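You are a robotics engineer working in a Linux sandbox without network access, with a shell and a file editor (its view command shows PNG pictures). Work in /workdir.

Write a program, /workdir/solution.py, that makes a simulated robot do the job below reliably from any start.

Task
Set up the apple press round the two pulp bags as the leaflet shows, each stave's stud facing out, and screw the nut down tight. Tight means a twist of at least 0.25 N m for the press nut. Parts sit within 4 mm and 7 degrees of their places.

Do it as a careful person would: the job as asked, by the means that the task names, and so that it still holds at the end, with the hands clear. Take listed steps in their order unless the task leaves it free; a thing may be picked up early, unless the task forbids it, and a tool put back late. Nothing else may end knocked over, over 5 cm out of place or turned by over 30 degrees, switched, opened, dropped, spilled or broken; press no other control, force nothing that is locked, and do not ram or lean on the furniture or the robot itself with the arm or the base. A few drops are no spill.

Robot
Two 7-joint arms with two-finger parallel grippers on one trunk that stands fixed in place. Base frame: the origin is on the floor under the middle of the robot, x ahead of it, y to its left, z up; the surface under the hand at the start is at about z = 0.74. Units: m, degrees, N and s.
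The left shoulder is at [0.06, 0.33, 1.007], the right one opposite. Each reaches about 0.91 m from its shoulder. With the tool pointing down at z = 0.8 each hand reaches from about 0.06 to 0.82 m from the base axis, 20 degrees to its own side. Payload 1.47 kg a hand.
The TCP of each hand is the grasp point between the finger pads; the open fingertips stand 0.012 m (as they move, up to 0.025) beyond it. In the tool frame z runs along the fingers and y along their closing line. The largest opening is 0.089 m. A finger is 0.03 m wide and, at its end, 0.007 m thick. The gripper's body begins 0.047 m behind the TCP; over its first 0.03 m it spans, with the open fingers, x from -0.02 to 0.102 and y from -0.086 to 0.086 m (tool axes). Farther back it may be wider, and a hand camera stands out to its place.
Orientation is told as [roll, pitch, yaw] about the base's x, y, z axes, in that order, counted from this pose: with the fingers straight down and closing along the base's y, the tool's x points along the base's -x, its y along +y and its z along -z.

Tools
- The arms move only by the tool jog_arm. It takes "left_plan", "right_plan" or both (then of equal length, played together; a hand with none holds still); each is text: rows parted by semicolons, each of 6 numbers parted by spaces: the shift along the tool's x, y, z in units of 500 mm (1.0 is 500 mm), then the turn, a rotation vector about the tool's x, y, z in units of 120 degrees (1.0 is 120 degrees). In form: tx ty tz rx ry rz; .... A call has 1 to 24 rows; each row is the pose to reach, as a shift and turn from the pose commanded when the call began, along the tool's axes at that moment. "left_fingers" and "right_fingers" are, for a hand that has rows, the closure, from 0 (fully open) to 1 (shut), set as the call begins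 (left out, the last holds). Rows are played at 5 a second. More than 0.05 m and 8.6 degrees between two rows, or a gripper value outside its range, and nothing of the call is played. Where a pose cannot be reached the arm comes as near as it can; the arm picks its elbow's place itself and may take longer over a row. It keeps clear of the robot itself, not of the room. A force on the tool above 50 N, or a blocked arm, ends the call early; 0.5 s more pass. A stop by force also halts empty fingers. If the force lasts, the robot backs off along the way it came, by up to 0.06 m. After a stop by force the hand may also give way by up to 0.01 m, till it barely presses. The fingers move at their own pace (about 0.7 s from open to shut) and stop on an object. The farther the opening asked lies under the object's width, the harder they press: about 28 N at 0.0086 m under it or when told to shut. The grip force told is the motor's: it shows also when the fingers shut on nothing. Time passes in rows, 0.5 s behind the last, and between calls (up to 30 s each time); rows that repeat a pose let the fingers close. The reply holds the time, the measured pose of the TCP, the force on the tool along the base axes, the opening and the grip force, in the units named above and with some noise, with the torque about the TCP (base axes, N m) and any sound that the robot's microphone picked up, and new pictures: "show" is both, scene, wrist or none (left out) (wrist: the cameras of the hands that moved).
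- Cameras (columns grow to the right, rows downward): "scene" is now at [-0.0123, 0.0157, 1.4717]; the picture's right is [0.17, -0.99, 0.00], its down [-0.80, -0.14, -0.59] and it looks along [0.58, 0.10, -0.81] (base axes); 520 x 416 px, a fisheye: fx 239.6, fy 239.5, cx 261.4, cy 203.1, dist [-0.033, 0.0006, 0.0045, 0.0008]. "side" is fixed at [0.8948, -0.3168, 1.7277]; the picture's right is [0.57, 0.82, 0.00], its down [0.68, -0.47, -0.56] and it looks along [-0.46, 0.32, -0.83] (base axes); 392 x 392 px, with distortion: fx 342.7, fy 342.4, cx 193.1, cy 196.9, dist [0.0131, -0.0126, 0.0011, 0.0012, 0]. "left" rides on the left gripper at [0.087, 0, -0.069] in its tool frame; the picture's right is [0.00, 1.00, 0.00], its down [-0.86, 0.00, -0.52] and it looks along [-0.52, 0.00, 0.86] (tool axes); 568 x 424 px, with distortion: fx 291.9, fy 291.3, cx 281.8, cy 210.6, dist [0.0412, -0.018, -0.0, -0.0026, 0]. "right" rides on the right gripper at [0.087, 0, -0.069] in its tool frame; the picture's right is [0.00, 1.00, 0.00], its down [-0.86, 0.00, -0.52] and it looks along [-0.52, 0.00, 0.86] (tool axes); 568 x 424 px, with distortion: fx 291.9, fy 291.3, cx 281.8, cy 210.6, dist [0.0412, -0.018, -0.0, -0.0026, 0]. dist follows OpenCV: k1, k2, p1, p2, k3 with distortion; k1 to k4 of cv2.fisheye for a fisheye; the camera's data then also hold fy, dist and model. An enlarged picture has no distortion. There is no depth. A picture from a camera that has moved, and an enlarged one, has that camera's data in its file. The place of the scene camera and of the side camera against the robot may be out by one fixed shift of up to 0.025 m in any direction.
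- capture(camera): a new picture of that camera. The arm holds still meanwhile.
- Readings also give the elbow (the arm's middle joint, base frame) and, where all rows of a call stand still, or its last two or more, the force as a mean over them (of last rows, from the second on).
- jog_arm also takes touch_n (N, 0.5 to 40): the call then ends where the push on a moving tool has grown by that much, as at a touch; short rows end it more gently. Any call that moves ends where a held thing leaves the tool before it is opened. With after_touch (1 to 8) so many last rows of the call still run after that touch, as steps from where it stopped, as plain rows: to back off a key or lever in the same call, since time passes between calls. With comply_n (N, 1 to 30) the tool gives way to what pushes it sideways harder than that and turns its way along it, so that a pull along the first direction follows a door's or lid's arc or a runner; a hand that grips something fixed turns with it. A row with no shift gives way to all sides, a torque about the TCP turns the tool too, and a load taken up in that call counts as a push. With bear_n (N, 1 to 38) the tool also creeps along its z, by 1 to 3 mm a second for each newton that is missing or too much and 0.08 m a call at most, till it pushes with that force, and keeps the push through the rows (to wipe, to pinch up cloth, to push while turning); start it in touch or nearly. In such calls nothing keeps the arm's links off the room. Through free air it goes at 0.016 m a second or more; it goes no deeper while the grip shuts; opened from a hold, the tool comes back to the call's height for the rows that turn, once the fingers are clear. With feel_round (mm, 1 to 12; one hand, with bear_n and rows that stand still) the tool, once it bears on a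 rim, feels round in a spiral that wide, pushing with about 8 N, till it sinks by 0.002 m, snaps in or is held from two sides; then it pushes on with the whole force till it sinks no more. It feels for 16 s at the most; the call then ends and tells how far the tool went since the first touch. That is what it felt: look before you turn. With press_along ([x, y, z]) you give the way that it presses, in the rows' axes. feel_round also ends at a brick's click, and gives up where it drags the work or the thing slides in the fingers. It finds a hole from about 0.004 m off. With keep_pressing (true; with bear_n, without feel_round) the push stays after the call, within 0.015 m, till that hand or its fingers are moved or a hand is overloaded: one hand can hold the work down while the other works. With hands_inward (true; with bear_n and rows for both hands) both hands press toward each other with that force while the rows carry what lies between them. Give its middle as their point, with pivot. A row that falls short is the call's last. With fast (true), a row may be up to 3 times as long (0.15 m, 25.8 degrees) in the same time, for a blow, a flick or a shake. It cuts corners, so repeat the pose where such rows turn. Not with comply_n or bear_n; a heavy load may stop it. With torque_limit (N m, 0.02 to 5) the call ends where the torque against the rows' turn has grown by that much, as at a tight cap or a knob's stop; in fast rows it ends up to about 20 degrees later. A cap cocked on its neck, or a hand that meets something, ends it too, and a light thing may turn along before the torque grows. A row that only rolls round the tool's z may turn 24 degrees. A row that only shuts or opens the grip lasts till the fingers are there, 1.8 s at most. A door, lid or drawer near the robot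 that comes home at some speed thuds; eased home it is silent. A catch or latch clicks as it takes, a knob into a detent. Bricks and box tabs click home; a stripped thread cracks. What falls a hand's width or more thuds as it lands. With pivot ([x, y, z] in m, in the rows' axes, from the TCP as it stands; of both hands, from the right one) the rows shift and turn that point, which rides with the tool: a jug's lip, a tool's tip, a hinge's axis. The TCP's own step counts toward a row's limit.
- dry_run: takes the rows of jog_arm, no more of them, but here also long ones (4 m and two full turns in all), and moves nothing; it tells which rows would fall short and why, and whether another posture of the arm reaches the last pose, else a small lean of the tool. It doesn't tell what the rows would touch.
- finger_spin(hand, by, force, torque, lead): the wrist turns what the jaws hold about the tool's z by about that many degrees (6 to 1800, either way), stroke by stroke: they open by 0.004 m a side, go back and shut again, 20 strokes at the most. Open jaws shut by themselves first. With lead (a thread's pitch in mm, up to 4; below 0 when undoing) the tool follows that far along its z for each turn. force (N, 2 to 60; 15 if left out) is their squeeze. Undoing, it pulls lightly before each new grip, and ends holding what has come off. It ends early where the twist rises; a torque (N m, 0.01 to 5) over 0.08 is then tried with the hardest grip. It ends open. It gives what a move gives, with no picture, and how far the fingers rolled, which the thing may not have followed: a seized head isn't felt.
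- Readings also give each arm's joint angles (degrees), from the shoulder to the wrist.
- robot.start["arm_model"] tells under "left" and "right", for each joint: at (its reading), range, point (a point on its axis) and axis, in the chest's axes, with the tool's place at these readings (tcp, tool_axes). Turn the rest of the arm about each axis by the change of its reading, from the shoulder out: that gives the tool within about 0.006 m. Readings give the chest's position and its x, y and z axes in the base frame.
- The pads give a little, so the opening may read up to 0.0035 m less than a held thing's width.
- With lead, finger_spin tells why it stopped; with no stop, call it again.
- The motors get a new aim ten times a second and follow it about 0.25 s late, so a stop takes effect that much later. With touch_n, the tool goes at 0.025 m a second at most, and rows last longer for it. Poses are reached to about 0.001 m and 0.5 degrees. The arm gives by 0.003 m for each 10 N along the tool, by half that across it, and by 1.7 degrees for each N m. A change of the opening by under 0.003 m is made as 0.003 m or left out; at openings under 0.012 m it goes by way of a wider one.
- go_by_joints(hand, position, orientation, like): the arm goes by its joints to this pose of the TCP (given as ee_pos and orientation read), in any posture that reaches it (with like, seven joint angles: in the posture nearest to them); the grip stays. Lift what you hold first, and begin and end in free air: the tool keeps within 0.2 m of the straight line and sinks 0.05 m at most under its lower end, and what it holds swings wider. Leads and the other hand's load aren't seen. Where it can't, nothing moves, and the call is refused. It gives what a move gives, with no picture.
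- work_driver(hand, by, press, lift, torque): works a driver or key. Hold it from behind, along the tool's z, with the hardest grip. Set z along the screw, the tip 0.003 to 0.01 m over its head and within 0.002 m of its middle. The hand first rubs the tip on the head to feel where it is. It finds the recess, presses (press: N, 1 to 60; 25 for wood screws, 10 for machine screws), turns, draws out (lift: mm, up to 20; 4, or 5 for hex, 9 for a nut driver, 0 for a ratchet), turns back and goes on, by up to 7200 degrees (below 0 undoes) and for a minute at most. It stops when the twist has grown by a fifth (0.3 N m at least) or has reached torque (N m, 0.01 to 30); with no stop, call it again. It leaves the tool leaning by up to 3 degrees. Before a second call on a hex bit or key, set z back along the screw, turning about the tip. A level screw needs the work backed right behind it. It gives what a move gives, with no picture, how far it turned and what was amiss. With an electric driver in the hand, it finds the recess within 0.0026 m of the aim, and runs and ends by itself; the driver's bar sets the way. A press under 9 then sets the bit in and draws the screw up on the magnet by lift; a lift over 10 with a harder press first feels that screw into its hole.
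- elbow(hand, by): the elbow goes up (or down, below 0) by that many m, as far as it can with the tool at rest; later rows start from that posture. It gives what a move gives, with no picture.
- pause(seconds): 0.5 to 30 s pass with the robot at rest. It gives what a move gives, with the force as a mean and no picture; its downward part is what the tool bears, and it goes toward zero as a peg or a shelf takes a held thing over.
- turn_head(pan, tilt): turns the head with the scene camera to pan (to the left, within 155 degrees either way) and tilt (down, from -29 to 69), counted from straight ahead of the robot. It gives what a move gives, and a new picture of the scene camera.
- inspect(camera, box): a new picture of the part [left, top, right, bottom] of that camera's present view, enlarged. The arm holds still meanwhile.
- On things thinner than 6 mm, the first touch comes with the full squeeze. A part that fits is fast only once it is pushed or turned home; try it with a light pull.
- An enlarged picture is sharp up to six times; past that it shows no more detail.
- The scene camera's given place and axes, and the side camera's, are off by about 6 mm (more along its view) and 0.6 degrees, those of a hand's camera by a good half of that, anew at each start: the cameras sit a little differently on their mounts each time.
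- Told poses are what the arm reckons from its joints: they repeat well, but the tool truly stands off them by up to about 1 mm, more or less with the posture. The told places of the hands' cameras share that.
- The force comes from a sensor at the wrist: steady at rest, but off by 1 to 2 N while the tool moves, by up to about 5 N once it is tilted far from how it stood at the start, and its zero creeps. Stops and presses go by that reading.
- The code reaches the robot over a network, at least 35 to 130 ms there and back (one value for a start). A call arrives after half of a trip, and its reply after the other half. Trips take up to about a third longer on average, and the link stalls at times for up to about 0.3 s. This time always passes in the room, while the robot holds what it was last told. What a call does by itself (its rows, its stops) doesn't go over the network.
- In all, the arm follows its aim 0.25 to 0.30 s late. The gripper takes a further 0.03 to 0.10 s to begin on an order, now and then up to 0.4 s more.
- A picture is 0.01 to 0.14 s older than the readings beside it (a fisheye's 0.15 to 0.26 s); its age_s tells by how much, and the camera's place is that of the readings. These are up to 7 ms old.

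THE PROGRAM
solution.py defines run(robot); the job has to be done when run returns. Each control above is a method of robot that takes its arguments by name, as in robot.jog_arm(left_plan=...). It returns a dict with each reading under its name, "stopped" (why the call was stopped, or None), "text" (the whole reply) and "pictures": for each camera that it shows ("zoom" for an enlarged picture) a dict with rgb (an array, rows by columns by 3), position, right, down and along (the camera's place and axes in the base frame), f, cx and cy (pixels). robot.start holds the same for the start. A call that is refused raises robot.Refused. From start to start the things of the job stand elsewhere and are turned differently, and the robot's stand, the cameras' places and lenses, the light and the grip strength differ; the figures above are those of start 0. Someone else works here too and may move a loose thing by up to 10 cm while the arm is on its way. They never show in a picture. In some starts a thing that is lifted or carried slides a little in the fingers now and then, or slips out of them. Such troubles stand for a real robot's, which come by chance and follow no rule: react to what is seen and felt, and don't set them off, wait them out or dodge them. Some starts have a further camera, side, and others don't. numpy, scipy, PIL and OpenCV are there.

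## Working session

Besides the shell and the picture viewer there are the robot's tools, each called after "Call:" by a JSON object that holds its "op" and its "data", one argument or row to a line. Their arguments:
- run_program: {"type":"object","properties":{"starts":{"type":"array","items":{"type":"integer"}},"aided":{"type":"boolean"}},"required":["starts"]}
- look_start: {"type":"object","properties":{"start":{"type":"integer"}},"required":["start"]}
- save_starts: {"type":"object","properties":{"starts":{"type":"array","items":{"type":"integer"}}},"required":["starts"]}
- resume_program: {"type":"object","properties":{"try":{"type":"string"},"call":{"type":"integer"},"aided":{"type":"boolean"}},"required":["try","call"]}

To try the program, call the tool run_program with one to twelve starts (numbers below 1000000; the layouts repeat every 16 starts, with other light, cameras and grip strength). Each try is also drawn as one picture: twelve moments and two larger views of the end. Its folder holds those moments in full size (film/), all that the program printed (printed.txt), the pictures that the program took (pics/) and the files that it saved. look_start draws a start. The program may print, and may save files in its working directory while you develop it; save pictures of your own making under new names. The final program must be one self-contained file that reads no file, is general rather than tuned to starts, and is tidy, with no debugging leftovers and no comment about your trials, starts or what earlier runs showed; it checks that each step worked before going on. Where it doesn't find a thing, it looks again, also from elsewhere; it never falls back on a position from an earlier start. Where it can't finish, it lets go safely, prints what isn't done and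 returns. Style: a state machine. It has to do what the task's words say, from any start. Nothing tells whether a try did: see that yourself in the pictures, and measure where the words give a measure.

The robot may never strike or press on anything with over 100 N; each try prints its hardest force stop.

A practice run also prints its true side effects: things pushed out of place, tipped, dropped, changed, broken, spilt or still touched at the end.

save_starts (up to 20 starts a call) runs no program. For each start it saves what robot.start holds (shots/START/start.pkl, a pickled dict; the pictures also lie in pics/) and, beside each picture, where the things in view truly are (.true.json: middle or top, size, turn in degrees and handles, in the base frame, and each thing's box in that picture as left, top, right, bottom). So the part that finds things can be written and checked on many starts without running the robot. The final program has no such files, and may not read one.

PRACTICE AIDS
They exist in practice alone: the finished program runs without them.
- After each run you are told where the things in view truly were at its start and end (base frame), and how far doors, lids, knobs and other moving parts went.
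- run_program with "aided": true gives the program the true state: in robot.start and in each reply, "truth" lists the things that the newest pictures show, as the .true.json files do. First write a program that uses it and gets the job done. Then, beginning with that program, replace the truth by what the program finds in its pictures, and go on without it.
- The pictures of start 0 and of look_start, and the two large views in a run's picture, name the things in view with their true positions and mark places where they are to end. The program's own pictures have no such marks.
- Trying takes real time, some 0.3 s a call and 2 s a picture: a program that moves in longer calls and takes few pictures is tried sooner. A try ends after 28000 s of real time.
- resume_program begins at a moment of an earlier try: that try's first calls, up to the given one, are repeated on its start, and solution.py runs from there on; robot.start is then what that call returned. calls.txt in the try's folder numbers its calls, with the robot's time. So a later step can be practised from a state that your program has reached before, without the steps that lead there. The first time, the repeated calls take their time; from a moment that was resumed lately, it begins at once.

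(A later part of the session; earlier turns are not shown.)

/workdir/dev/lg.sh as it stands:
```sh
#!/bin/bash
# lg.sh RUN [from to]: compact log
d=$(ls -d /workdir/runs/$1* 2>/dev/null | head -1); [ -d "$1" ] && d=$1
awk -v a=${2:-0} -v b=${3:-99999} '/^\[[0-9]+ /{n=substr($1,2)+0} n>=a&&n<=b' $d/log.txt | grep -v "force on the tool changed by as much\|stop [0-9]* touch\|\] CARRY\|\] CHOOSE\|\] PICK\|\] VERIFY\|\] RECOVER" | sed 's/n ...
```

```bash
cd /workdir && cat src/h_plans.py
```

```text
# ---------------------------------------------------------------- planning

# Each plan names the arm and the part, and the pose and posture in which the tool is to act.
Pick = collections.namedtuple('Pick', 'arm part tool posture way opening grasp')
Drag = collections.namedtuple('Drag', 'arm part tool posture way opening by')
Placing = collections.namedtuple('Placing', 'arm part tool posture opening seat place')
HandOver = collections.namedtuple('HandOver', 'arm part tool posture grasp taker_posture')

PASSING_SLACK, STAND_OFF = 7 * MM, 0.06
STROKE = [turn(Z, a) for a in range(0, 181, 20)]


def cheapest(options, work_out, enough=4):
    """The best cost and plan from options that each begin with what they cost at the least.

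    `work_out` takes the rest of an option and gives what it adds to that cost with the plan, or None.
    """
    best = np.inf, None
    for cost, *option in sorted(options, key=lambda option: option[0]):
        if cost >= best[0] or not enough:
            break
        if found := work_out(*option):
            best, enough = min(best, (cost + found[0], found[1]), key=lambda pair: pair[0]), enough - 1
    return best


@contextlib.contextmanager
def supposing(part, T):
    """Takes a part to be elsewhere for a while."""
    before, part.pose = part.pose, T
    try:
        yield
    finally:
        part.pose = before


def finger_room(part, grasp, things):
    """The tool's pose and the opening with the most room for a grasp, and the cost of what they lack."""
    def room(short, slack):
        tool = backed(part.pose @ grasp.pose, short)
        if place(tool, fingers(whole_mm(grasp.width)).corners)[:, 2].min() < TABLE + 0.8 * MM:
            return 0
        return min(Mover(grasp.width + 2 * by, things).room(tool, 4 * MM, 0) for by in (slack, 0))

    def work_out(short, slack):
        if (found := room(short, slack)) >= MM:
            return 0.25 * (4 - found / MM), (backed(part.pose @ grasp.pose, short), grasp.width + 2 * slack)
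        return None
    slacks = part.kind.slack
    if room(grasp.short, slacks[-1]) < MM:
        return np.inf, None
    return cheapest([((0.08 * short + 0.2 * (slacks[0] - slack)) / MM, short, slack)
                     for short in np.unique(np.linspace(0, grasp.short, 4)) for slack in slacks], work_out)


def can_pass(tool, width, grasp):
    """Whether a hand can come to a grasp while the other holds the part at `tool`, and that one can then leave."""
    hands = [(raised(tool, 2), width + 2 * PASSING_SLACK), (raised(grasp.pose, 2), grasp.width + 2 * PASSING_SLACK)]
    return all(Mover(opening, [(gripper(whole_mm(other_opening)), U)]).room(backed(T, by), 0.007) >= 0.007
               for by in np.linspace(0, STAND_OFF, 4) for (T, opening), (U, other_opening) in (hands, hands[::-1]))


class Planner:
    """Finds ways to take, pass and put down parts. Each method gives a cost and a plan, or infinity and None."""

    def __init__(self, bench, arms):
        self.bench, self.arms, self.failed = bench, arms, []

    def reaches(self, arm, tools):
        """For each pose of the tool a posture and its cost, which is higher where much the same has failed."""
        postures, costs = arm.chain.postures(tools, arm.joints)
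        for T in self.failed:
            differences = abs(np.reshape(tools, (-1, 4, 4)) - T)
            costs += 1.5 * ((differences[:, :3, 3].max(1) < 0.012) & (differences[:, :3, :3].max((1, 2)) < 0.2))
        return zip(postures, costs)

    def approach(self, arm, part, grasp, posture):
        """Works out a pick by one grasp: the way in for the open hand, and a way out with the part."""
        things = self.bench.bodies(part)
        cost, found = finger_room(part, grasp, things)
        if not found or not arm.links_are_free(posture):
            return None
        tool, opening = found
        if part.seat is not None and arm.trace([tool @ turned for turned in STROKE], posture) is None:
            return None
        way_in = arm.way_out(Mover(opening, things + [part.body]), tool, posture)
        load = [] if part.seat is not None else [(part.shape, inverse(tool) @ part.pose)]
        way_out = way_in and arm.way_out(Mover(grasp.width, things, load), tool, posture)
        if not way_out:
            return None
        cost += 0.2 * (len(way_in[0]) > 2) + 0.8 * (len(way_out[0]) > 2)
        return cost, Pick(arm, part, tool, way_in[1], way_in[0][::-1], opening, grasp)

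    def pick(self, parts, seats):
        """Taking one of the parts for one of the seats, or with no seats to lay it aside."""
        @functools.cache
        def seating_cost(arm, grasp):
            only = parts[0] if len(parts) == 1 else None
            return self.seating(arm, parts[0].kind, inverse(grasp.pose), grasp.width, seats, only)[0]

        def onward_cost(arm, part, grasp):
            if grasp in part.kind.setting and seating_cost(arm, grasp) < np.inf:
                return seating_cost(arm, grasp)
            if part.kind is STAVES:
                for taking in STAVE_TOPS:
                    if can_pass(grasp.pose, grasp.width, taking) and seating_cost(arm.other, taking) < np.inf:
                        return 1.2
                if any(can_pass(grasp.pose, grasp.width, taking) for taking in STAVE_BOTTOMS):
                    return 3
            return 8

        def work_out(arm, part, grasp, posture):
            found = self.approach(arm, part, grasp, posture)
            return found and (found[0] + (onward_cost(arm, part, grasp) if seats else 0), found[1])
        ways = [(part, grasp) for part in parts for grasp in part.kind.grasps
                if points_down(part.pose @ grasp.pose, 60)]
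        tools, options = [part.pose @ grasp.pose for part, grasp in ways], []
        for arm in self.arms if ways else ():
            for (part, grasp), tool, (posture, cost) in zip(ways, tools, self.reaches(arm, tools)):
                cost += grasp.cost + 1 + tool[2, 2] - 8 * (part.middle[2] - TABLE) - 0.3 * arm.other.is_home
                options.append((cost, arm, part, grasp, posture))
        return cheapest(options, work_out, 8)

    def seating(self, arm, kind, hold, width, seats, part):
        """Putting a part that an arm holds so into one of the seats."""
        things = self.bench.bodies(part)

        def work_out(seat, T, tool, posture):
            slacks = [(min(Mover(width + 2 * by, things).room(tool, 3 * MM) for by in (slack, 0)), slack)
                      for slack in (5 * MM, 4 * MM, 3 * MM)]
            room, slack = max(slacks, key=lambda pair: pair[0] + 0.4 * pair[1])
            path = [tool @ turned for turned in (STROKE if kind is NUTS else STROKE[:1])]
            if room < MM or not arm.links_are_free(posture) or arm.trace(path, posture) is None:
                return None
            over = tool @ hold @ shift(kind.entry) @ inverse(hold)
            way_in = arm.way_out(Mover(width, things, [(kind.shape, hold)]), over, posture)
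            opened = Mover(width + 2 * slack, things + [(kind.shape, tool @ hold)])
            if not way_in or not arm.way_out(opened, tool, posture):
                return None
            return 0.3 * (3 - room / MM), Placing(arm, part, tool, posture, width + 2 * slack, seat, T)
        strays = [stray.body for stray in self.bench.strays() if stray is not part]
        press, tilt = self.bench.press.pose, 15 if kind in (WASHERS, NUTS) else 45
        places = [(seat, T, raised(press @ T @ inverse(hold), kind.drop))
                  for seat in seats for T in kind.seats[seat] if gap(kind.shape, press @ T, strays, MM) > 0]
        places = [(seat, T, tool) for seat, T, tool in places if points_down(tool, tilt)]
        found = self.reaches(arm, [tool for _, _, tool in places]) if places else ()
        return cheapest([(cost + 0.25 * seats.index(seat), seat, T, tool, posture)
                         for (seat, T, tool), (posture, cost) in zip(places, found)], work_out, 3)

    def meeting_spots(self, arm):
        """Poses in the air beside the press for a part that has its top turned towards an arm."""
        middle = self.bench.press.pose[:3, 3]
        return [shift(middle + [-0.1, y, 0.21]) @ turn(Z, arm.sign * towards) @ turn(Y, lean) @ roll
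                for y in (0.19, -0.19) for towards in (60, 90, 120) for lean in (0, 25, 50, 75) for roll in turns(30)]

    def hand_over(self, giver, seats):
        """Passing a stave so that the other hand has it by its top end or, failing that, by its bottom end."""
        part, taker, held_at = giver.held, giver.other, inverse(giver.hold)
        things = self.bench.bodies(part)
        tops = [(grasp.cost + self.seating(taker, STAVES, inverse(grasp.pose), grasp.width, seats, part)[0], grasp)
                for grasp in STAVE_TOPS if can_pass(held_at, giver.width, grasp)]
        takings = sorted([pair for pair in tops if pair[0] < np.inf], key=lambda pair: pair[0])[:6]
        end = np.eye(4) if takings else turn(X, 180)
        if not takings:
            takings = [(grasp.cost, grasp) for grasp in STAVE_BOTTOMS if can_pass(held_at, giver.width, grasp)][:8]
        if not takings:
            return np.inf, None
        spots = [T @ end for T in self.meeting_spots(taker)] + [part.pose]
        gives = [(cost - 0.6 * giver.is_at(T @ held_at), T, posture)
                 for T, (posture, cost) in zip(spots, self.reaches(giver, [T @ held_at for T in spots]))]
        pairs = list(itertools.product(sorted(gives, key=lambda give: give[0])[:90], takings))
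        takes = self.reaches(taker, [T @ grasp.pose for (_, T, _), (_, grasp) in pairs])

        def work_out(T, posture, grasp, taker_posture):
            for arm, tool, joints in ((giver, T @ held_at, posture), (taker, T @ grasp.pose, taker_posture)):
                if not all(Mover(0.05, things, [(STAVE, inverse(tool) @ T)]).is_free(backed(tool, by))
                           for by in (0, STAND_OFF)) or arm.trace([backed(tool, STAND_OFF)], joints) is None:
                    return None
            if giver.links_are_free(posture, taker_posture) and taker.links_are_free(taker_posture, posture):
                return 0, HandOver(giver, part, T @ held_at, posture, grasp, taker_posture)
            return None
        options = [(give + taking + take, T, posture, grasp, taker_posture)
                   for ((give, T, posture), (taking, grasp)), (taker_posture, take) in zip(pairs, takes)]
        return cheapest(options, work_out)

    def free_spots(self, part):
        """The roomiest spots on the bench among the things, each some way from the others."""
        spots = np.mgrid[-0.3:0.3:0.02, -0.6:0.6:0.02].reshape(2, -1).T + self.bench.press.pose[:2, 3]
        spots = spots[self.bench.spans(spots)]
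        rooms = np.min([solids.distance(place(inverse(T), level(spots, TABLE + height)))
                        for solids, T in self.bench.bodies(part) for height in (0.005, 0.04)], 0)
        chosen = []
        for spot in spots[np.argsort(-rooms)]:
            if len(chosen) < 16 and all(np.linalg.norm(spot - other) > 0.05 for other in chosen):
                chosen.append(spot)
        return chosen

    def clearing(self, arm, seats):
        """Putting what an arm holds on a free spot from where it can go on to one of the seats.

        What can't be laid flat is put down as it hangs in the fingers.
        """
        part = arm.held
        things = self.bench.bodies(part)

        def work_out(T, tool, posture):
            opening = arm.width + 2 * part.kind.slack[0]
            room = Mover(opening, things, [(part.shape, arm.hold)]).room(tool, 0.03, 0)
            if room < 0.006 or Mover(opening, ()).room(tool, 0, TABLE - 0.01) < 0 or not arm.links_are_free(posture):
                return None
            with supposing(part, T):
                onward = min(self.pick([part], seats)[0], 12) if seats else 0
            return 60 * (0.03 - room) + onward, Placing(arm, part, tool, posture, opening, None, T)

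        def best(stances):
            places = [on_table(*spot, yaw) @ Rest(part.shape, 1, 1, stance).pose
                      for spot in self.free_spots(part) for stance in stances for yaw in range(0, 360, 30)]
            places = [T for T in places if points_down(T @ inverse(arm.hold), 55)]
            tools = [T @ inverse(arm.hold) for T in places]
            found = self.reaches(arm, tools) if tools else ()
            return cheapest([(cost + 1 + tool[2, 2], T, tool, posture)
                             for T, tool, (posture, cost) in zip(places, tools, found)], work_out, 8)
        flat = best(part.kind.stances)
        return flat if flat[1] else best([pose((DOWN @ arm.hold)[:3, :3])])

    def drag(self, parts, seats):
        """Drawing one of the parts, with shut fingers on its top, to where it can be taken."""
        def work_out(arm, part, tool, posture):
            things = self.bench.bodies(part)
            way_in = Mover(0, things).room(tool, 4 * MM, 0) >= 4 * MM and arm.way_out(Mover(0, things), tool, posture)
            if not way_in or not arm.links_are_free(posture):
                return None
            mover = Mover(0, things, [(part.shape, inverse(tool) @ part.pose)])

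            def leads_on(by):
                if mover.is_clear([*finely([tool, shift(by) @ tool]), tool], 3 * MM, 0, 0):
                    with supposing(part, shift(by) @ part.pose):
                        cost = self.pick([part], seats)[0]
                    return cost < np.inf and (cost, Drag(arm, part, tool, way_in[1], way_in[0][::-1], 0, by))
                return None
            ways = [way * length for way in level(circle(1, 16, heading(tool)), 0) for length in (0.02, 0.035, 0.05)]
            best = cheapest([(10 * np.linalg.norm(by) - 40 * mover.room(shift(by) @ tool, 0.025, 0), by)
                             for by in ways if self.bench.spans((part.middle + by)[:2]) or by[:2] @ (
                                 self.bench.press.pose[:2, 3] - part.middle[:2]) > 0], leads_on, 2)
            return best[1] and best
        low = [part for part in parts if np.ptp(place(part.pose, part.shape.corners)[:, 2]) < 0.045]
        tops = [(part, grasp, next(T for T in (raised(part.pose @ grasp.pose, h) for h in np.arange(0, 0.2, 0.002))
                                   if Mover(0, [part.body]).room(T, MM, 0) >= MM))
                for part in low for grasp in part.kind.grasps if points_down(part.pose @ grasp.pose, 18)]
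        tools = [tool for _, _, tool in tops]
        options = [(cost + grasp.cost, arm, part, tool, posture) for arm in (self.arms if tops else ())
                   for (part, grasp, tool), (posture, cost) in zip(tops, self.reaches(arm, tools))]
        return cheapest(options, work_out, 2)
```

```bash
cd /workdir && cat src/i_job.py src/z_run.py
```

```text
# ---------------------------------------------------------------- the job

# Where the left camera looks from and at, counted from the press, and how it is turned; the right one mirrors it.
CLOSE_STATIONS = [((-0.03, 0.10, 0.33), 180), ((0.02, 0.06, 0.36), 70), ((-0.16, -0.04, 0.31), 220)]
WIDE_STATIONS = [((-0.15, 0.12, 0.43), (-0.18, 0.12, 0)), ((-0.04, 0.30, 0.43), (-0.06, 0.30, 0)),
                 ((0.12, 0.16, 0.43), (0.05, 0.18, 0)), ((0.02, 0.24, 0.43), (0.18, 0.16, 0)),
                 ((0.10, 0.50, 0.43), (0.08, 0.42, 0)), ((-0.15, 0.50, 0.43), (-0.18, 0.43, 0))]
SETBACKS_IN_A_ROW, MOST_VISITS = 18, 10
# Things that lie this far before the press are near the bench's edge.
NEAR_EDGE = 0.16
HOOP_WEIGHT, STAVE_SPREAD = 2.6, 1.7 * MM
TRUINGS, UPRIGHT = 3, 4 * MM
TIGHT, MOST_STROKES, NUT_CLEARANCE = 0.45, 24, 72 * MM
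SNUG, NUT_GRIP, NUT_DOWN = 0.25, (0, 0, 223 * MM), 196 * MM


class State(enum.Enum):
    """Each state is run by the job's method of that name, which gives the next one."""

    FIND_PRESS = enum.auto()
    CALIBRATE = enum.auto()
    SURVEY = enum.auto()
    RELOCATE = enum.auto()
    CHOOSE = enum.auto()
    LOOK = enum.auto()
    PICK = enum.auto()
    DRAG = enum.auto()
    CARRY = enum.auto()
    INSPECT = enum.auto()
    HAND_OVER = enum.auto()
    LINE_UP = enum.auto()
    SEAT = enum.auto()
    VERIFY = enum.auto()
    SET_DOWN = enum.auto()
    TRUE_UP = enum.auto()
    SCREW = enum.auto()
    REGRIP = enum.auto()
    TIGHTEN = enum.auto()
    CHECK_NUT = enum.auto()
    RECOVER = enum.auto()
    FINISH = enum.auto()
    DONE = enum.auto()


class Job:
    """The state machine. A state that fails raises a Setback, which leads to RECOVER."""

    def __init__(self, robot):
        self.bench = Bench()
        self.arms = left, right = Arm(robot, 'left', self.bench), Arm(robot, 'right', self.bench)
        left.other, right.other = right, left
        self.planner = Planner(self.bench, self.arms)
        self.seats, self.plan, self.unsure_spot, self.doubted, self.idle = [], None, None, None, None
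        self.setbacks = self.surveys = self.parts_seen = self.strokes = 0
        self.calibrated = self.relocated = self.tight = False
        self.truings = TRUINGS

    def run(self, state=State.FIND_PRESS):
        visits = collections.Counter()
        while state is not State.DONE:
            state = state if self.setbacks <= SETBACKS_IN_A_ROW else State.FINISH
            stage = state, self.setbacks, self.strokes, sum(len(seats) for _, seats in self.open_steps())
            visits[stage] += 1
            try:
                if visits[stage] > MOST_VISITS:
                    raise Setback('this leads nowhere')
                state = getattr(self, state.name.lower())()
            except Setback as setback:
                print(f'{state.name}: {setback}')
                state, self.setbacks = State.RECOVER, self.setbacks + 1

    @property
    def holder(self):
        return next((arm for arm in self.arms if arm.held), None)

    def open_steps(self):
        """The leaflet's steps that are still to do, each with the seats that are left."""
        filled = [(part.kind, part.seat) for part in self.bench.parts]
        steps = [(kind, [seat for seat in seats if (kind, seat) not in filled]) for kind, seats in STEPS]
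        return [(kind, seats) for kind, seats in steps if seats]

    def park(self):
        """Sends both arms home, beginning with one that has a way."""
        with contextlib.suppress(Setback):
            self.arms[0].go_home()
        for arm in self.arms[::-1]:
            arm.go_home()

    def sidestep(self):
        """A shift of the cameras that differs from each look round to the next."""
        self.surveys += 1
        return turn(Z, 137 * self.surveys)[:3, :3] @ [0.06, 0, -0.03] * (self.surveys > 2)

    def press_views(self, arm, aside=0):
        middle, mirror = self.bench.press.pose[:3, 3], np.array([1, arm.sign, 1])
        arm.ready_to_look()
        return [arm.picture(middle + 0.07 * Z, 0.125) for eye, yaw in CLOSE_STATIONS
                if arm.aim(middle + mirror * np.add(eye, aside), middle + 0.07 * Z, arm.sign * yaw)]

    def wide_views(self, arm, aside):
        middle, mirror = self.bench.press.pose[:3, 3], np.array([1, arm.sign, 1])
        return [arm.picture() for eye, target in WIDE_STATIONS
                if arm.aim(middle + mirror * (eye + aside), middle + mirror * (target + aside * [1, 1, 0]), 180)]

    def near_views(self, spot, aside):
        arm = self.arms[int(spot[1] < self.bench.press.pose[1, 3])]
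        arm.ready_to_look()
        spot = np.array([*spot[:2], TABLE + 0.02])
        return [arm.picture() for offset in level(circle(0.11, 3, 180), 0.36)
                if arm.aim(spot + offset * [1, arm.sign, 1] + aside, spot, 180)]

    def closer_looks(self, arm, part):
        """Views of a part on the press: first one from where the hand is, then that with two more from aside."""
        views = [arm.picture(part.middle, part.shape.radius + 0.02)]
        yield views
        for sight in level(circle(0.35, 2, 90), 1):
            with contextlib.suppress(NoWay):
                arm.look(part.middle, [sight], 0.26)
                views.append(arm.picture(part.middle, part.shape.radius + 0.03))
        yield views

    def search(self, views, middle, reach):
        self.bench.survey(views, middle[:2] - reach, middle[:2] + reach)

    # ------------------------------------------------------------ finding things

    def find_press(self):
        self.park()
        aside, views = self.sidestep(), []
        for arm in self.arms:
            arm.ready_to_look()
            eye, target = aside + [0.40, arm.sign * 0.28, 1.2], aside * [2, 3, 0] + [0.52, arm.sign * 0.03, TABLE]
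            if not arm.aim(eye, target, 180):
                raise Setback(f'the {arm.side} arm cannot look over the bench')
            views.append(arm.picture())
            arm.camera.learn_colours(views[-1:])
        self.bench.find_press(views)
        return State.CALIBRATE

    def calibrate(self):
        """Measures the press and the cameras' mounts from many sides, and finds all the other things."""
        middle, aside, close, wide = self.bench.press.pose[:3, 3], self.sidestep(), [], []
        for arm in self.arms[::-1]:
            close += self.press_views(arm, aside * [0.5, 0.5, -0.5])
            wide += self.wide_views(arm, aside)
        self.bench.press.pose, quality = calibrate(self.bench.press.pose, close + wide)
        if quality < 0.7 - 0.04 * self.setbacks:
            raise Setback('the pictures of the press base do not agree')
        for arm in self.arms:
            arm.camera.learn_colours([view for view in wide if view.camera is arm.camera])
        self.search(wide, middle + 0.03 * X, [0.38, 0.7])
        self.calibrated, self.parts_seen = True, len(self.bench.parts)
        return State.CHOOSE

    def survey(self):
        """Looks round the spot that is in doubt; over the whole bench if there is none or that doesn't help."""
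        spot, self.unsure_spot, aside = self.unsure_spot, None, self.sidestep()
        if spot is not None:
            self.search(self.near_views(spot, aside / 2), spot, 0.24)
            return State.SURVEY if len(self.bench.parts) < self.parts_seen else State.CHOOSE
        close, wide = [], []
        for arm in self.arms:
            close += self.press_views(arm)
            wide += self.wide_views(arm, aside)
        self.bench.find_press(close)
        self.search(wide, self.bench.press.pose[:3, 3] + 0.03 * X, [0.38, 0.7])
        self.parts_seen = len(self.bench.parts)
        return State.CHOOSE

    def relocate(self):
        """Finds the press again with the free hand's camera."""
        self.plan, self.relocated = None, True
        self.bench.find_press(self.press_views(self.holder.other))
        return State.CARRY

    # ------------------------------------------------------------ taking a part

    def choose(self):
        """Plans to take a part for the next step; else to draw one clear, or to lay aside what is next to one."""
        kind, self.seats = next(iter(self.open_steps()), (NUTS, []))
        parts = self.bench.strays()[:1] or (self.bench.loose(kind) if self.seats else self.bench.of(NUTS))
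        if parts and parts[0].kind is not kind:
            kind, self.seats = parts[0].kind, []
        if not parts:
            raise Setback(f'no {kind.name} is in sight')
        if self.needs_truing(kind) and not self.bench.strays():
            return State.TRUE_UP
        self.plan = self.planner.pick(parts, self.seats)[1] or self.planner.drag(parts, self.seats)[1]
        if not self.plan:
            self.plan, self.seats = self.planner.pick(self.bench.neighbours(parts), [])[1], []
        if not self.plan:
            raise Setback(f'no {kind.name} can be reached')
        return State.LOOK

    def look(self):
        """Measures the chosen part from above it."""
        arm, part, tool, posture, way, opening = self.plan[:6]
        arm.other.go_home()
        if arm.opening > opening + 3 * MM:
            arm.fingers(opening)
        arm.travel(way[:1], postures=[posture])
        before, view = part.pose, arm.picture(part.middle, part.shape.radius + 0.035)
        if not self.bench.refit(part, [view], MARGINS[-1] if self.setbacks else 0):
            raise Setback(f'the {part.kind.name} is not where it was')
        distance, angle = apart(part.pose @ inverse(before) @ tool, tool)
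        if distance > 12 * MM or angle > 12:
            return State.CHOOSE
        if isinstance(self.plan, Drag):
            return State.DRAG
        posture = arm.trace([tool], arm.joints)
        found = posture is not None and self.planner.approach(arm, part, self.plan.grasp, posture)
        if not found:
            raise Setback(f'the {part.kind.name} has less room than it seemed')
        self.plan = found[1]
        return State.PICK

    def pick(self):
        arm, part, _, _, way, opening, grasp = self.plan
        if arm.ease_in(way, opening) > 2.5 * MM:
            raise Setback(f'the fingers met something on their way to the {part.kind.name}')
        self.bench.vacated.append(part.middle[:2])
        part.pose, self.idle = part.pose @ grasp.roll, arm.wrench
        arm.grip(part, grasp.width)
        if part.seat is not None:
            return State.SCREW
        if (outwards := self.bench.press.pose[0, 3] - part.middle[0]) > NEAR_EDGE:
            arm.lift_inwards(min(0.1, outwards - NEAR_EDGE + 0.04))
        arm.leave()
        if part.kind is HOOPS:
            arm.measure_load(arm.picture(part.middle, part.shape.radius + 0.04))
        return State.CARRY

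    def drag(self):
        arm, part, tool, _, way, opening, by = self.plan
        arm.ease_in(way, opening)
        if not arm.feel(raised(tool, -0.01), 3, 2 * MM):
            raise Setback(f'the fingers found no {part.kind.name} to draw')
        arm.play([arm.tool, *line(arm.tool, shift(by) @ arm.tool, 5 * MM)], bear_n=6)
        part.pose = shift(by) @ part.pose
        arm.leave()
        self.unsure_spot, self.setbacks = part.middle, self.setbacks + 1
        return State.SURVEY

    # ------------------------------------------------------------ bringing it to its seat

    def carry(self):
        """Decides how the part in hand gets to a seat."""
        arm, self.plan = self.holder, None
        part = arm.held
        if self.seats and not self.needs_truing(part.kind):
            self.plan = self.planner.seating(arm, part.kind, arm.hold, arm.width, self.seats, part)[1]
            if self.plan:
                return State.INSPECT if part.kind is STAVES and not part.stud_seen else State.LINE_UP
        if self.seats and part.kind is STAVES:
            self.plan = self.planner.hand_over(arm, self.seats)[1]
        return State.HAND_OVER if self.plan else State.SET_DOWN

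    def check_stave(self, view):
        """Measures the stave in hand and looks for its stud; tells whether that is where it was taken to be."""
        arm = self.holder
        arm.measure_load(view)
        before = arm.held.pose
        find_stud(arm.held, [view], [arm.body], resting=False)
        arm.take(arm.held, arm.width)
        return apart(before, arm.held.pose)[1] < 90

    def inspect(self):
        """Shows the other camera the face of the stave that is likeliest to have the stud."""
        arm, self.plan = self.holder, None
        stave, other = arm.held, arm.other
        other.go_home()
        spots = self.planner.meeting_spots(other)
        facing = [2 * (1 - unit(other.chain.points[1] + 0.3 * X - T[:3, 3]) @ T[:3, 0]) for T in spots]
        arm.travel([T @ inverse(arm.hold) for T in spots], facing + np.sin(np.arange(len(spots)) * self.setbacks))
        sights = unit([(1, y, z) for y in (0, 0.6, -0.6) for z in (0.6, 0, -0.6)]) @ stave.pose[:3, :3].T
        studs = place(inverse(arm.tool) @ stave.pose, [STUD, STUD * [1, 1, -1]])
        hidden = [arm.body[0].hides(place(inverse(arm.tool), stave.middle + 0.2 * sight), studs) @ [3, 0.5]
                  for sight in sights]
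        other.look(stave.middle, sights, 0.2, np.array(hidden))
        self.check_stave(other.picture(stave.middle, 0.07))
        if not stave.stud_seen:
            raise Setback('the stud was not on the side that was looked at')
        return State.CARRY

    def hand_over(self):
        giver, stave, tool, posture, grasp, taker_posture = self.plan
        taker, opening = giver.other, grasp.width + 2 * PASSING_SLACK
        if not giver.is_at(tool):
            taker.go_home()
            giver.travel([tool], postures=[posture])
        if abs(taker.opening - opening) > 0.03:
            taker.fingers(opening)
        stand_off = backed(stave.pose @ grasp.pose, STAND_OFF)
        taker.travel([stand_off], postures=[taker.trace([stand_off], taker_posture)])
        if not self.check_stave(taker.picture(stave.middle, 0.07)):
            return State.CARRY
        if not stave.stud_seen:
            return State.INSPECT
        tool = stave.pose @ grasp.pose
        if not can_pass(inverse(giver.hold), giver.width, grasp) or apart(backed(tool, STAND_OFF), stand_off)[0] > 0.02:
            raise Setback('the stave has slid in the fingers')
        if taker.ease_in([backed(tool, STAND_OFF / 2), tool], opening) > 2.5 * MM:
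            raise Setback('the fingers met something on their way to the stave')
        taker.grip(stave, grasp.width)
        giver.fingers(giver.width + 2 * PASSING_SLACK)
        giver.move(backed(giver.tool, STAND_OFF))
        return State.CARRY

    def side_view(self, arm):
        """The other camera's view of the press and the load over it, shifted to show the press where it is."""
        other, target = arm.other, arm.held.middle - 0.04 * Z
        sights = np.vstack([level(circle(1, 12, heading(arm.tool)), height) for height in (0.7, 1.2)])
        other.look(target, sights, 0.27, 4 * abs(sights @ arm.tool[:3, 0]) + 2 * (sights @ arm.tool[:3, 0] < -0.1))
        view = other.picture(target, 0.11)
        if (shown := self.bench.press_as_shown(view, [arm.body])) is not None:
            view.tool = self.bench.press.pose @ inverse(shown) @ view.tool
        return view

    def line_up(self):
        """Brings the part over its seat, and measures both in one picture."""
        arm, part, _, posture, _, _, T = self.plan
        kind = part.kind
        arm.other.go_home()
        for halt in kind.halts:
            over = raised(self.bench.press.pose @ T @ shift(kind.entry), halt) @ inverse(arm.hold)
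            arm.travel([over], postures=[arm.trace([over], posture)])
            view = arm.picture((part.middle + place(raised(self.bench.press.pose @ T, halt), kind.shape.middle)) / 2,
                               max(kind.shape.radius + 0.04, 0.085))
            before, fit = part.pose, arm.measure_load(view)
        if kind is HOOPS and apart(before, part.pose)[1] > 5:
            raise Setback('the hoop has turned in the fingers, and may have knocked the staves')
        if (press := self.bench.press_as_shown(view)) is not None:
            self.bench.move_press(press)
        elif not self.relocated:
            return State.RELOCATE
        if kind is HOOPS:
            arm.measure_load(view, self.side_view(arm))
        if kind is STAVES and part is not self.doubted and has_slid(before, fit, view):
            self.doubted, part.stud_seen = part, False
            return State.INSPECT
        tool = raised(self.bench.press.pose @ T @ inverse(arm.hold), kind.drop)
        if Mover(arm.width, self.bench.bodies(part)).room(tool, MM) < 0:
            raise Setback(f'the {kind.name} has slid too far in the fingers')
        return State.SEAT

    def lower(self, goal):
        """Lowers the part in hand by feel; tells whether it has come to rest."""
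        arm = self.holder
        tool = goal @ inverse(arm.hold)
        if arm.held.kind is HOOPS:
            return arm.settle(goal, HOOP_WEIGHT)
        if arm.held.kind is STAVES:
            # The studs reach only just under the hoop, so each stave is stood against its socket's outer wall.
            outer = shift(STAVE_SPREAD * goal[:3, 0]) @ tool
            return arm.feel(raised(outer, -5 * MM), 5, 4 * MM, [raised(tool, 9 * MM), raised(outer, 5 * MM)])
        return arm.feel(raised(tool, -5 * MM), 5, 4 * MM)

    def seat(self):
        """Lowers the part into its seat, feeling round for a hole where it stops short, and lets go of it."""
        arm, part, _, _, opening, seat, T = self.plan
        kind, goal = part.kind, self.bench.press.pose @ T
        arm.move(raised(goal @ inverse(arm.hold), kind.entry[2]), speed=0.08)
        self.idle, self.relocated = arm.wrench, False
        at_rest = self.lower(goal)
        if kind in (STAVES, BRIDGES, WASHERS) and (part.pose - goal)[2, 3] > kind.leeway:
            arm.play([arm.tool] * 2, bear_n=8, feel_round=3)
            if kind is STAVES and (part.pose - goal)[2, 3] < kind.leeway:
                at_rest = self.lower(part.pose)
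        height = (part.pose - goal)[2, 3]
        if not at_rest or height > kind.leeway:
            arm.move(raised(arm.tool, kind.entry[2] - height), speed=0.08)
            part.stud_seen = False
            raise Setback(f'the {kind.name} stopped {height / MM:.0f} mm over its seat')
        part.seat = seat
        if kind is NUTS:
            return State.SCREW
        arm.release(opening)
        part.pose = goal
        arm.leave()
        return State.VERIFY

    def verify(self):
        """Checks that the part has stayed in its seat."""
        arm, part = self.plan[:2]
        for views in self.closer_looks(arm, part):
            if self.bench.is_seated(part, views):
                break
        else:
            part.seat = None
            raise Setback(f'the {part.kind.name} does not sit right')
        if part.kind is STAVES and stud_mark(part.pose, views, self.bench.bodies(part)) < BRASS:
            part.seat, part.stud_seen = None, False
            find_stud(part, views, self.bench.bodies(part))
            raise Setback('the stave does not have its stud out')
        self.plan, self.setbacks, self.truings = None, 0, TRUINGS * (part.kind is not PLATES)
        return State.CHOOSE

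    def set_down(self):
        """Lays the part in hand on a free spot."""
        arm = self.holder
        self.setbacks += 1
        self.plan = self.planner.clearing(arm, self.seats)[1]
        if not self.plan:
            raise Setback(f'there is no free spot for the {arm.held.kind.name}')
        _, part, tool, posture, opening = self.plan[:5]
        arm.other.go_home()
        arm.travel([raised(tool, 0.03)], postures=[arm.trace([raised(tool, 0.03)], posture)])
        arm.feel(raised(tool, TABLE - tool[2, 3]), 5)
        arm.release(opening)
        arm.leave()
        self.plan, self.unsure_spot = None, part.middle
        return State.SURVEY

    # ------------------------------------------------------------ keeping the staves upright

    def needs_truing(self, kind):
        """Whether the staves are still to be checked; the hoop and the half plates only fit if none leans."""
        return kind in (HOOPS, PLATES) and self.seats and self.truings

    def true_up(self):
        """Looks at the staves from all round, and pushes those that lean upright."""
        arm = self.arms[self.truings % 2]
        views = self.press_views(arm, (TRUINGS - self.truings) * np.array([0.02, 0.02, 0]))
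        leans = {stave: self.bench.lean(stave, views) for stave in self.bench.seated(STAVES)}
        for stave, lean in leans.items():
            if lean is None:
                stave.seat = None
                raise Setback('a stave has left its socket')
        leaning = [stave for stave, lean in leans.items() if abs(lean) > UPRIGHT]
        self.truings = self.truings - 1 if leaning else 0
        for stave in leaning:
            with contextlib.suppress(NoWay):
                arm.push_upright(stave, np.sign(leans[stave]))
        return State.CHOOSE

    # ------------------------------------------------------------ screwing the nut down

    def screw(self):
        """Turns the nut by half a turn about the spindle; in small steps from where the twist rises."""
        arm, press, start = self.holder, self.bench.press.pose, self.holder.tool
        rows = [press @ turn(Z, -angle) @ inverse(press) @ start for angle in np.linspace(0, 180, 24)[1:]]
        if arm.play(rows, bear_n=3, torque_limit=SNUG) or (arm.wrench - self.idle)[5] > SNUG / 2:
            return State.TIGHTEN
        self.bench.move_press(shift(*(arm.tool - rows[-1])[:2, 3] / 2, 0) @ press)
        return State.REGRIP

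    def tighten(self):
        """Turns the nut on in small steps, reading the twist at rest."""
        arm = self.holder
        for _ in range(12):
            if (arm.nudge(arm.tool @ turn(Z, 6)) - self.idle)[5] > TIGHT:
                return State.CHECK_NUT
        return State.REGRIP

    def regrip(self):
        """Opens the fingers clear of the nut's wings, goes back by half a turn and takes it again."""
        arm, nut = self.holder, self.holder.held
        self.strokes += 1
        if self.strokes > MOST_STROKES:
            return State.FINISH
        arm.release(NUT_CLEARANCE)
        upright = frame(place(self.bench.press.pose, NUT_GRIP), arm.tool[:3, 1], -Z)
        arm.play([arm.tool @ inverse(T) for T in STROKE[1:]])
        arm.move(upright @ inverse(STROKE[-1]))
        self.idle = arm.wrench
        arm.grip(nut, arm.width)
        return State.SCREW

    def check_nut(self):
        """Lets go of the nut, and sees whether it has come down on to the washer."""
        arm, nut = self.holder, self.holder.held
        arm.release(NUT_CLEARANCE)
        arm.leave()
        is_shown = any(self.bench.refit(nut, views, 0) for views in self.closer_looks(arm, nut))
        if is_shown and nut.pose[2, 3] > TABLE + NUT_DOWN:
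            raise Setback('the nut is stiff before it is down')
        self.tight = True
        return State.FINISH

    # ------------------------------------------------------------ after a setback, and at the end

    def recover(self):
        """Gets both hands into free air, and goes on with what is held or with a fresh look."""
        if self.plan:
            self.planner.failed.append(self.plan.tool)
            self.plan, self.unsure_spot = None, self.plan.part.middle
        self.arms[0].call('pause', seconds=0.5)
        self.truings = TRUINGS
        if self.holder and self.holder.held.seat is not None:
            self.holder.release(NUT_CLEARANCE)
        for arm in sorted(self.arms, key=lambda arm: arm.held is not None):
            arm.leave()
        if self.holder or self.setbacks % 3 == 0:
            self.unsure_spot = None
        if self.holder:
            return State.SET_DOWN if self.setbacks % 5 == 0 else State.CARRY
        return State.SURVEY if self.calibrated else State.FIND_PRESS

    def finish(self):
        """Lets go of what is held, gets the hands clear, and tells what isn't done."""
        self.seats = []
        with contextlib.suppress(Setback):
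            if self.holder and self.holder.held.seat is not None:
                self.holder.release(NUT_CLEARANCE)
            if self.holder:
                self.set_down()
        with contextlib.suppress(Setback):
            if arm := self.holder:
                over = shift(*self.planner.free_spots(arm.held)[0] - arm.held.middle[:2], 0) @ arm.tool
                arm.feel(raised(over, TABLE - over[2, 3]), 5, via=[over])
                arm.release(arm.width + 0.01)
        for step in (*(arm.leave for arm in self.arms), self.park):
            with contextlib.suppress(Setback):
                step()
        left = [f'{len(seats)} x {kind.name} not set' for kind, seats in self.open_steps()]
        left += [] if self.tight else ['nut not tight']
        print('Not done: ' + ', '.join(left) + '.' if left else 'The press is set up and the nut is tight.')
        return State.DONE


def run(robot):
    Job(robot).run()
```

```bash
cd /workdir && cat dev/sb.sh; for r in 310 315 318 319; do echo "== $r"; W=200 bash dev/lg.sh 041_start$r | grep -B7 -A6 "missed the half" | head -20; done
```

```text
#!/bin/bash
# sb.sh RUN [before after]: log round each setback
W=${W:-150} /workdir/dev/lg.sh $1 | grep -B${2:-4} -A${3:-2} SETBACK | head -n ${N:-40}
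== 310
 nudge [534.27 98.52 863.66] -89 [1.1 -0.5 -0.5 0.06 0.02 -0.05]
 seated hoop True q 0.851 n 169.0 [-0.3 -0. -1. 0.4 0. 0.6]
[457 t=965,199] TRUE_UP 
[467 t=983,202] LOOK Pick l half plate at [419 564 761] tip [19 0 49] z [0. 0. -1.] o0.077 way 2
 refit half plate True q 0.778 c 0.953 n 201.0 [0.3 0.2 -0.2 -0. 0. -0. ]
 ease [-0.3 -0.6 0.3 0.3 -0.1 0.3] [-0.1 0.5 0.6]
 grip 76.7 [-0.1 0.6 0.5] [0.4 -0.6 -1. ]
 SETBACK the left hand missed the half plate
[477 t=1003,202] SURVEY 
 refit half plate False q 0.075 c 0.049 n 496.0 [-1.7 -0.5 -0. -0. -0. 1. ]
 found press:1 leafl:1 rack:2 bag:2 tray:1 bridg:1 hoop:1 washe:1 nut:1 half :2 stave:10 
[484 t=1010,204] TRUE_UP 
[492 t=1028,206] LOOK Pick l half plate at [364 533 761] tip [19 0 49] z [0. 0. -1.] o0.077 way 2
 refit half plate True q 0.737 c 0.953 n 201.0 [0.4 0.7 -0.3 -0. 0. -0.2]
== 315
 nudge [534.98 -0.81 862.77] 90 [-0.5 0.9 -0.4 -0.09 0.04 -0.03]
 seated hoop True q 0.821 n 172.0 [-0.4 -0.8 -0.1 0.1 0. -0.2]
[395 t=803,142] TRUE_UP 
[406 t=822,145] LOOK Pick r half plate at [480 -476 762] tip [19 0 49] z [0. 0. -1.] o0.077 way 2
 refit half plate True q 0.788 c 0.946 n 201.0 [-0.1 -0.2 -1.1 -0. 0. -0. ]
 ease [0.3 0.5 0.5 0.1 0.2 -0.1] [0.3 0.4 0.3]
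 grip 77.2 [0. 0.5 0.1] [0. 0.2 0. ]
 SETBACK the right hand missed the half plate
[416 t=842,145] SURVEY 
 refit half plate False q 0.081 c 0.016 n 585.0 [-1.4 0.1 0.1 -0. -0. -0.3]
 found press:1 leafl:1 rack:2 bag:2 tray:1 bridg:1 hoop:1 washe:1 nut:1 half :2 stave:10 
[423 t=849,146] TRUE_UP 
[430 t=863,149] LOOK Pick r half plate at [521 -421 761] tip [19 0 49] z [0. 0. -1.] o0.077 way 2
 refit half plate True q 0.768 c 0.945 n 201.0 [0.4 0.4 -0.6 0. -0.2 -0.1]
== 318
 nudge [484.71 -1.08 863. ] 90 [0.6 0.7 1. -0.05 0.06 0.01]
 seated hoop True q 0.807 n 170.0 [-0.5 -1.1 0.1 0. -0.2 -0.3]
[413 t=802,145] TRUE_UP 
[424 t=821,147] LOOK Pick r half plate at [386 -415 762] tip [19 0 49] z [0. -0. -1.] o0.077 way 2
 refit half plate True q 0.809 c 0.911 n 201.0 [0.7 0.2 -1.4 0. 0.1 0. ]
 ease [-0.3 0.2 0.1 -0. -0.2 -0. ] [0.5 0.2 0.8]
 grip 76.8 [0.7 0.1 0.7] [0. -0.3 -0.6]
 SETBACK the right hand missed the half plate
[434 t=838,147] SURVEY 
 refit half plate False q 0.082 c 0.021 n 576.0 [-1. 0.8 -0.1 -0. -0. -0.4]
 found press:1 leafl:1 rack:2 bag:2 tray:1 bridg:1 hoop:1 washe:1 nut:1 half :2 stave:10 
[441 t=848,148] TRUE_UP 
[448 t=862,150] LOOK Pick r half plate at [420 -340 761] tip [19 0 49] z [0. -0. -1.] o0.077 way 2
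 refit half plate True q 0.827 c 0.92 n 201.0 [0.2 0.5 -0.6 0. 0.1 0.2]
== 319
[449 t=976,219] SEAT 
 feel True [-0.6 -0. -4.5 -0. 0.3 -0.1] [0. -0.3 -0.2 0.02 -0.02 -0.01]
 seated half plate True q 0.694 n 150.0 [-0.2 -0.2 -0.5 -0.1 -1.2 0.2]
[454 t=985,220] LOOK Pick l half plate at [508 382 761] tip [19 0 49] z [-0. -0. -1.] o0.077 way 2
 refit half plate True q 0.793 c 0.993 n 176.0 [0.1 -0.9 -0.6 0.1 0.1 0.3]
 ease [0.5 0.1 -0.5 0. 0.1 -0. ] [0. -0.3 0.5]
 grip 76.2 [-0.2 0. 0.3] [0.2 0.5 0.6]
 SETBACK the left hand missed the half plate
[465 t=1004,220] SURVEY 
 refit half plate False q 0.046 c 0.057 n 512.0 [1. 0.1 0. -0. 0. 0.6]
 found press:1 leafl:1 rack:2 bag:2 tray:1 bridg:1 hoop:1 washe:1 nut:1 half :2 stave:10 
[472 t=1014,221] TRUE_UP 
[481 t=1030,223] LOOK Pick l half plate at [573 443 761] tip [19 0 49] z [-0. 0. -1.] o0.077 way 2
 refit half plate True q 0.767 c 0.992 n 169.0 [-0.3 0.4 -0.8 0. 0.3 -0. ]
```

```bash
cd /workdir && W=200 bash dev/lg.sh 041_start319 490 900 | head -70; cat tmp/benchall.out
```

```text
[493 t=1056,224] SEAT 
 feel True [0.6 -0.6 -3.8 0.2 -0.2 -0.2] [-0.5 0.5 1. 0.02 -0.03 0.04]
 seated half plate True q 0.82 n 156.0 [-0.4 0.6 -0.6 -0. 1.3 0.1]
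[498 t=1064,224] LOOK Pick l bridge at [378 6 753] tip [0 0 31] z [-0. -0. -1.] o0.049 way 2
 refit bridge True q 0.909 c 0.968 n 121.0 [-0.6 -0.4 -0.4 0. 0. -0. ]
 ease [0.3 -0.1 0.2 -0.2 0.1 -0.2] [0. 0.1 0.1]
 grip 40.0 [-0.1 0.1 0.2] [0.5 0.1 0.6]
[508 t=1082,225] LINE_UP Placing l bridge at [449 56 872] tip [585 -51 929] z [-0. -0. -1.] o0.05 seat 0
 load bridge q 0.847 n 137.0 [0.3 -0.1 -0.2 0.2 0.1 0. ]
 press press base q 0.776 n 128.0 [0.4 0.1 -0.1 0. 0. -0.1]
[512 t=1087,225] SEAT 
 feel True [-0.3 -0.2 -4.8 -0.1 -0. -0.3] [-0.1 0.1 0.6 0.02 -0.03 0.03]
 seated bridge True q 0.833 n 116.0 [0.4 -0.2 0. 0.1 0.2 0.2]
[517 t=1096,226] LOOK Pick l washer at [337 -88 744] tip [0 0 26] z [0. -0. -1.] o0.045 way 2
 refit washer True q 0.719 c 0.886 n 59.0 [-0.3 -0.4 -0.2 0. -0. 0. ]
 ease [0.2 -0.3 0.2 0.1 -0. 0. ] [0.1 0.1 0.3]
 grip 35.5 [-0.1 0.1 0.1] [0.2 0.2 0.6]
[526 t=1111,226] LINE_UP Placing l washer at [420 -31 863] tip [585 -51 955] z [0. 0. -1.] o0.046 seat 0
 load washer q 0.779 n 68.0 [-0.2 -0.5 -0. -0.9 -1.2 -0. ]
 press press base q 0.684 n 100.0 [-0.2 0. -0. -0. -0. 0. ]
[530 t=1116,227] SEAT 
 feel False [0.3 -0.3 -3.2 -0.3 0.2 -0.5] [-0.2 0.3 3.8 0.03 0.12 0.03]
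 SETBACK the washer stopped -2 mm over its seat
[535 t=1126,227] LINE_UP Placing l washer at [585 -51 991] tip [585 -51 955] z [0.01 0.01 -1. ] o0.046 seat 0
 load washer q 0.761 n 65.0 [-0.2 0.1 -0. -0.2 0.2 -0. ]
 press press base q 0.674 n 93.0 [-0.2 0. -0. -0. -0. -0. ]
[538 t=1129,227] SEAT 
 feel False [0. 0.3 -3.1 -0.5 0. 0.1] [-1.4 1. 3.5 -0.01 0.03 0.03]
 SETBACK the washer stopped -2 mm over its seat
[543 t=1138,227] LINE_UP Placing l washer at [584 -51 992] tip [585 -50 955] z [-0. 0.02 -1. ] o0.046 seat 0
 load washer q 0.76 n 63.0 [-0. 0.2 -0.2 1.7 -0.2 0. ]
 press press base q 0.712 n 113.0 [-0. 0. -0. -0. 0. 0.1]
[546 t=1141,227] SEAT 
 feel False [0.3 -0.3 -3. -0.2 0. 0.3] [-0.4 0.3 3.1 0.06 0.03 0.03]
 SETBACK the washer stopped -2 mm over its seat
[551 t=1151,227] LINE_UP Placing l washer at [585 -50 992] tip [585 -50 955] z [0.02 0.01 -1. ] o0.046 seat 0
 load washer q 0.757 n 63.0 [-0.2 0.2 -0.2 0.8 0.2 -0. ]
 press press base q 0.669 n 90.0 [-0.2 -0.1 -0. 0. 0. -0.1]
[554 t=1154,228] SEAT 
 feel True [-0.1 -0.1 -2.9 -0.1 0.1 0.1] [0.3 -0.5 0.8 0.03 0.01 0.03]
 seated washer True q 0.783 n 47.0 [1.2 -0.9 -0.6 0.1 0.1 0.4]
[559 t=1162,228] LOOK Pick l nut at [357 -163 752] tip [0 0 29] z [0. 0. -1.] o0.039 way 2
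 refit nut True q 0.77 c 0.997 n 81.0 [0.2 0.1 0.4 -0.1 0. -0.6]
 ease [-0.5 -0.6 0.2 0.1 -0.1 0.2] [-0.1 -0.1 0.5]
 grip 30.1 [0. 0. 0.6] [0.6 0.2 0.5]
[568 t=1176,229] LINE_UP Placing l nut at [439 -220 873] tip [584 -49 971] z [-0. 0. -1.] o0.04 seat 0
 load nut q 0.723 n 112.0 [-0.6 -0.6 0.1 -2. -0.2 0.5]
 press press base q 0.768 n 183.0 [0.7 0.2 -0.1 0. 0. -0. ]
[572 t=1181,229] SEAT 
 feel True [0.2 0.4 -4.2 0.2 -0.2 0.3] [-0.1 -0.1 0.2 -0.02 -0.06 0.03]
[574 t=1185,229] SCREW 
[575 t=1190,229] REGRIP 
 grip 30.1 [-0.1 0.2 0.2] [0.5 0.4 0.6]
[579 t=1198,229] SCREW 
[580 t=1203,229] REGRIP 
 grip 30.1 [-0.3 0.1 0.1] [0.5 0.5 0.5]
[584 t=1209,229] SCREW 
[585 t=1214,229] REGRIP 
 grip 30.1 [-0.3 0. 0.1] [0.5 0.4 0.4]
[589 t=1220,229] SCREW 
[590 t=1226,229] REGRIP 
 grip 30.1 [-0.8 2.4 0.3] [0.4 0.4 0.3]
[594 t=1232,229] SCREW 
[595 t=1237,229] REGRIP 
 grip 30.1 [0. -0.7 -0.1] [0.2 0.3 0.2]
[599 t=1243,229] SCREW 
[600 t=1248,229] REGRIP 
 grip 30.1 [-0.5 2.5 0.7] [0.2 0.5 0.4]
[604 t=1255,229] SCREW 
[605 t=1261,229] REGRIP 
```

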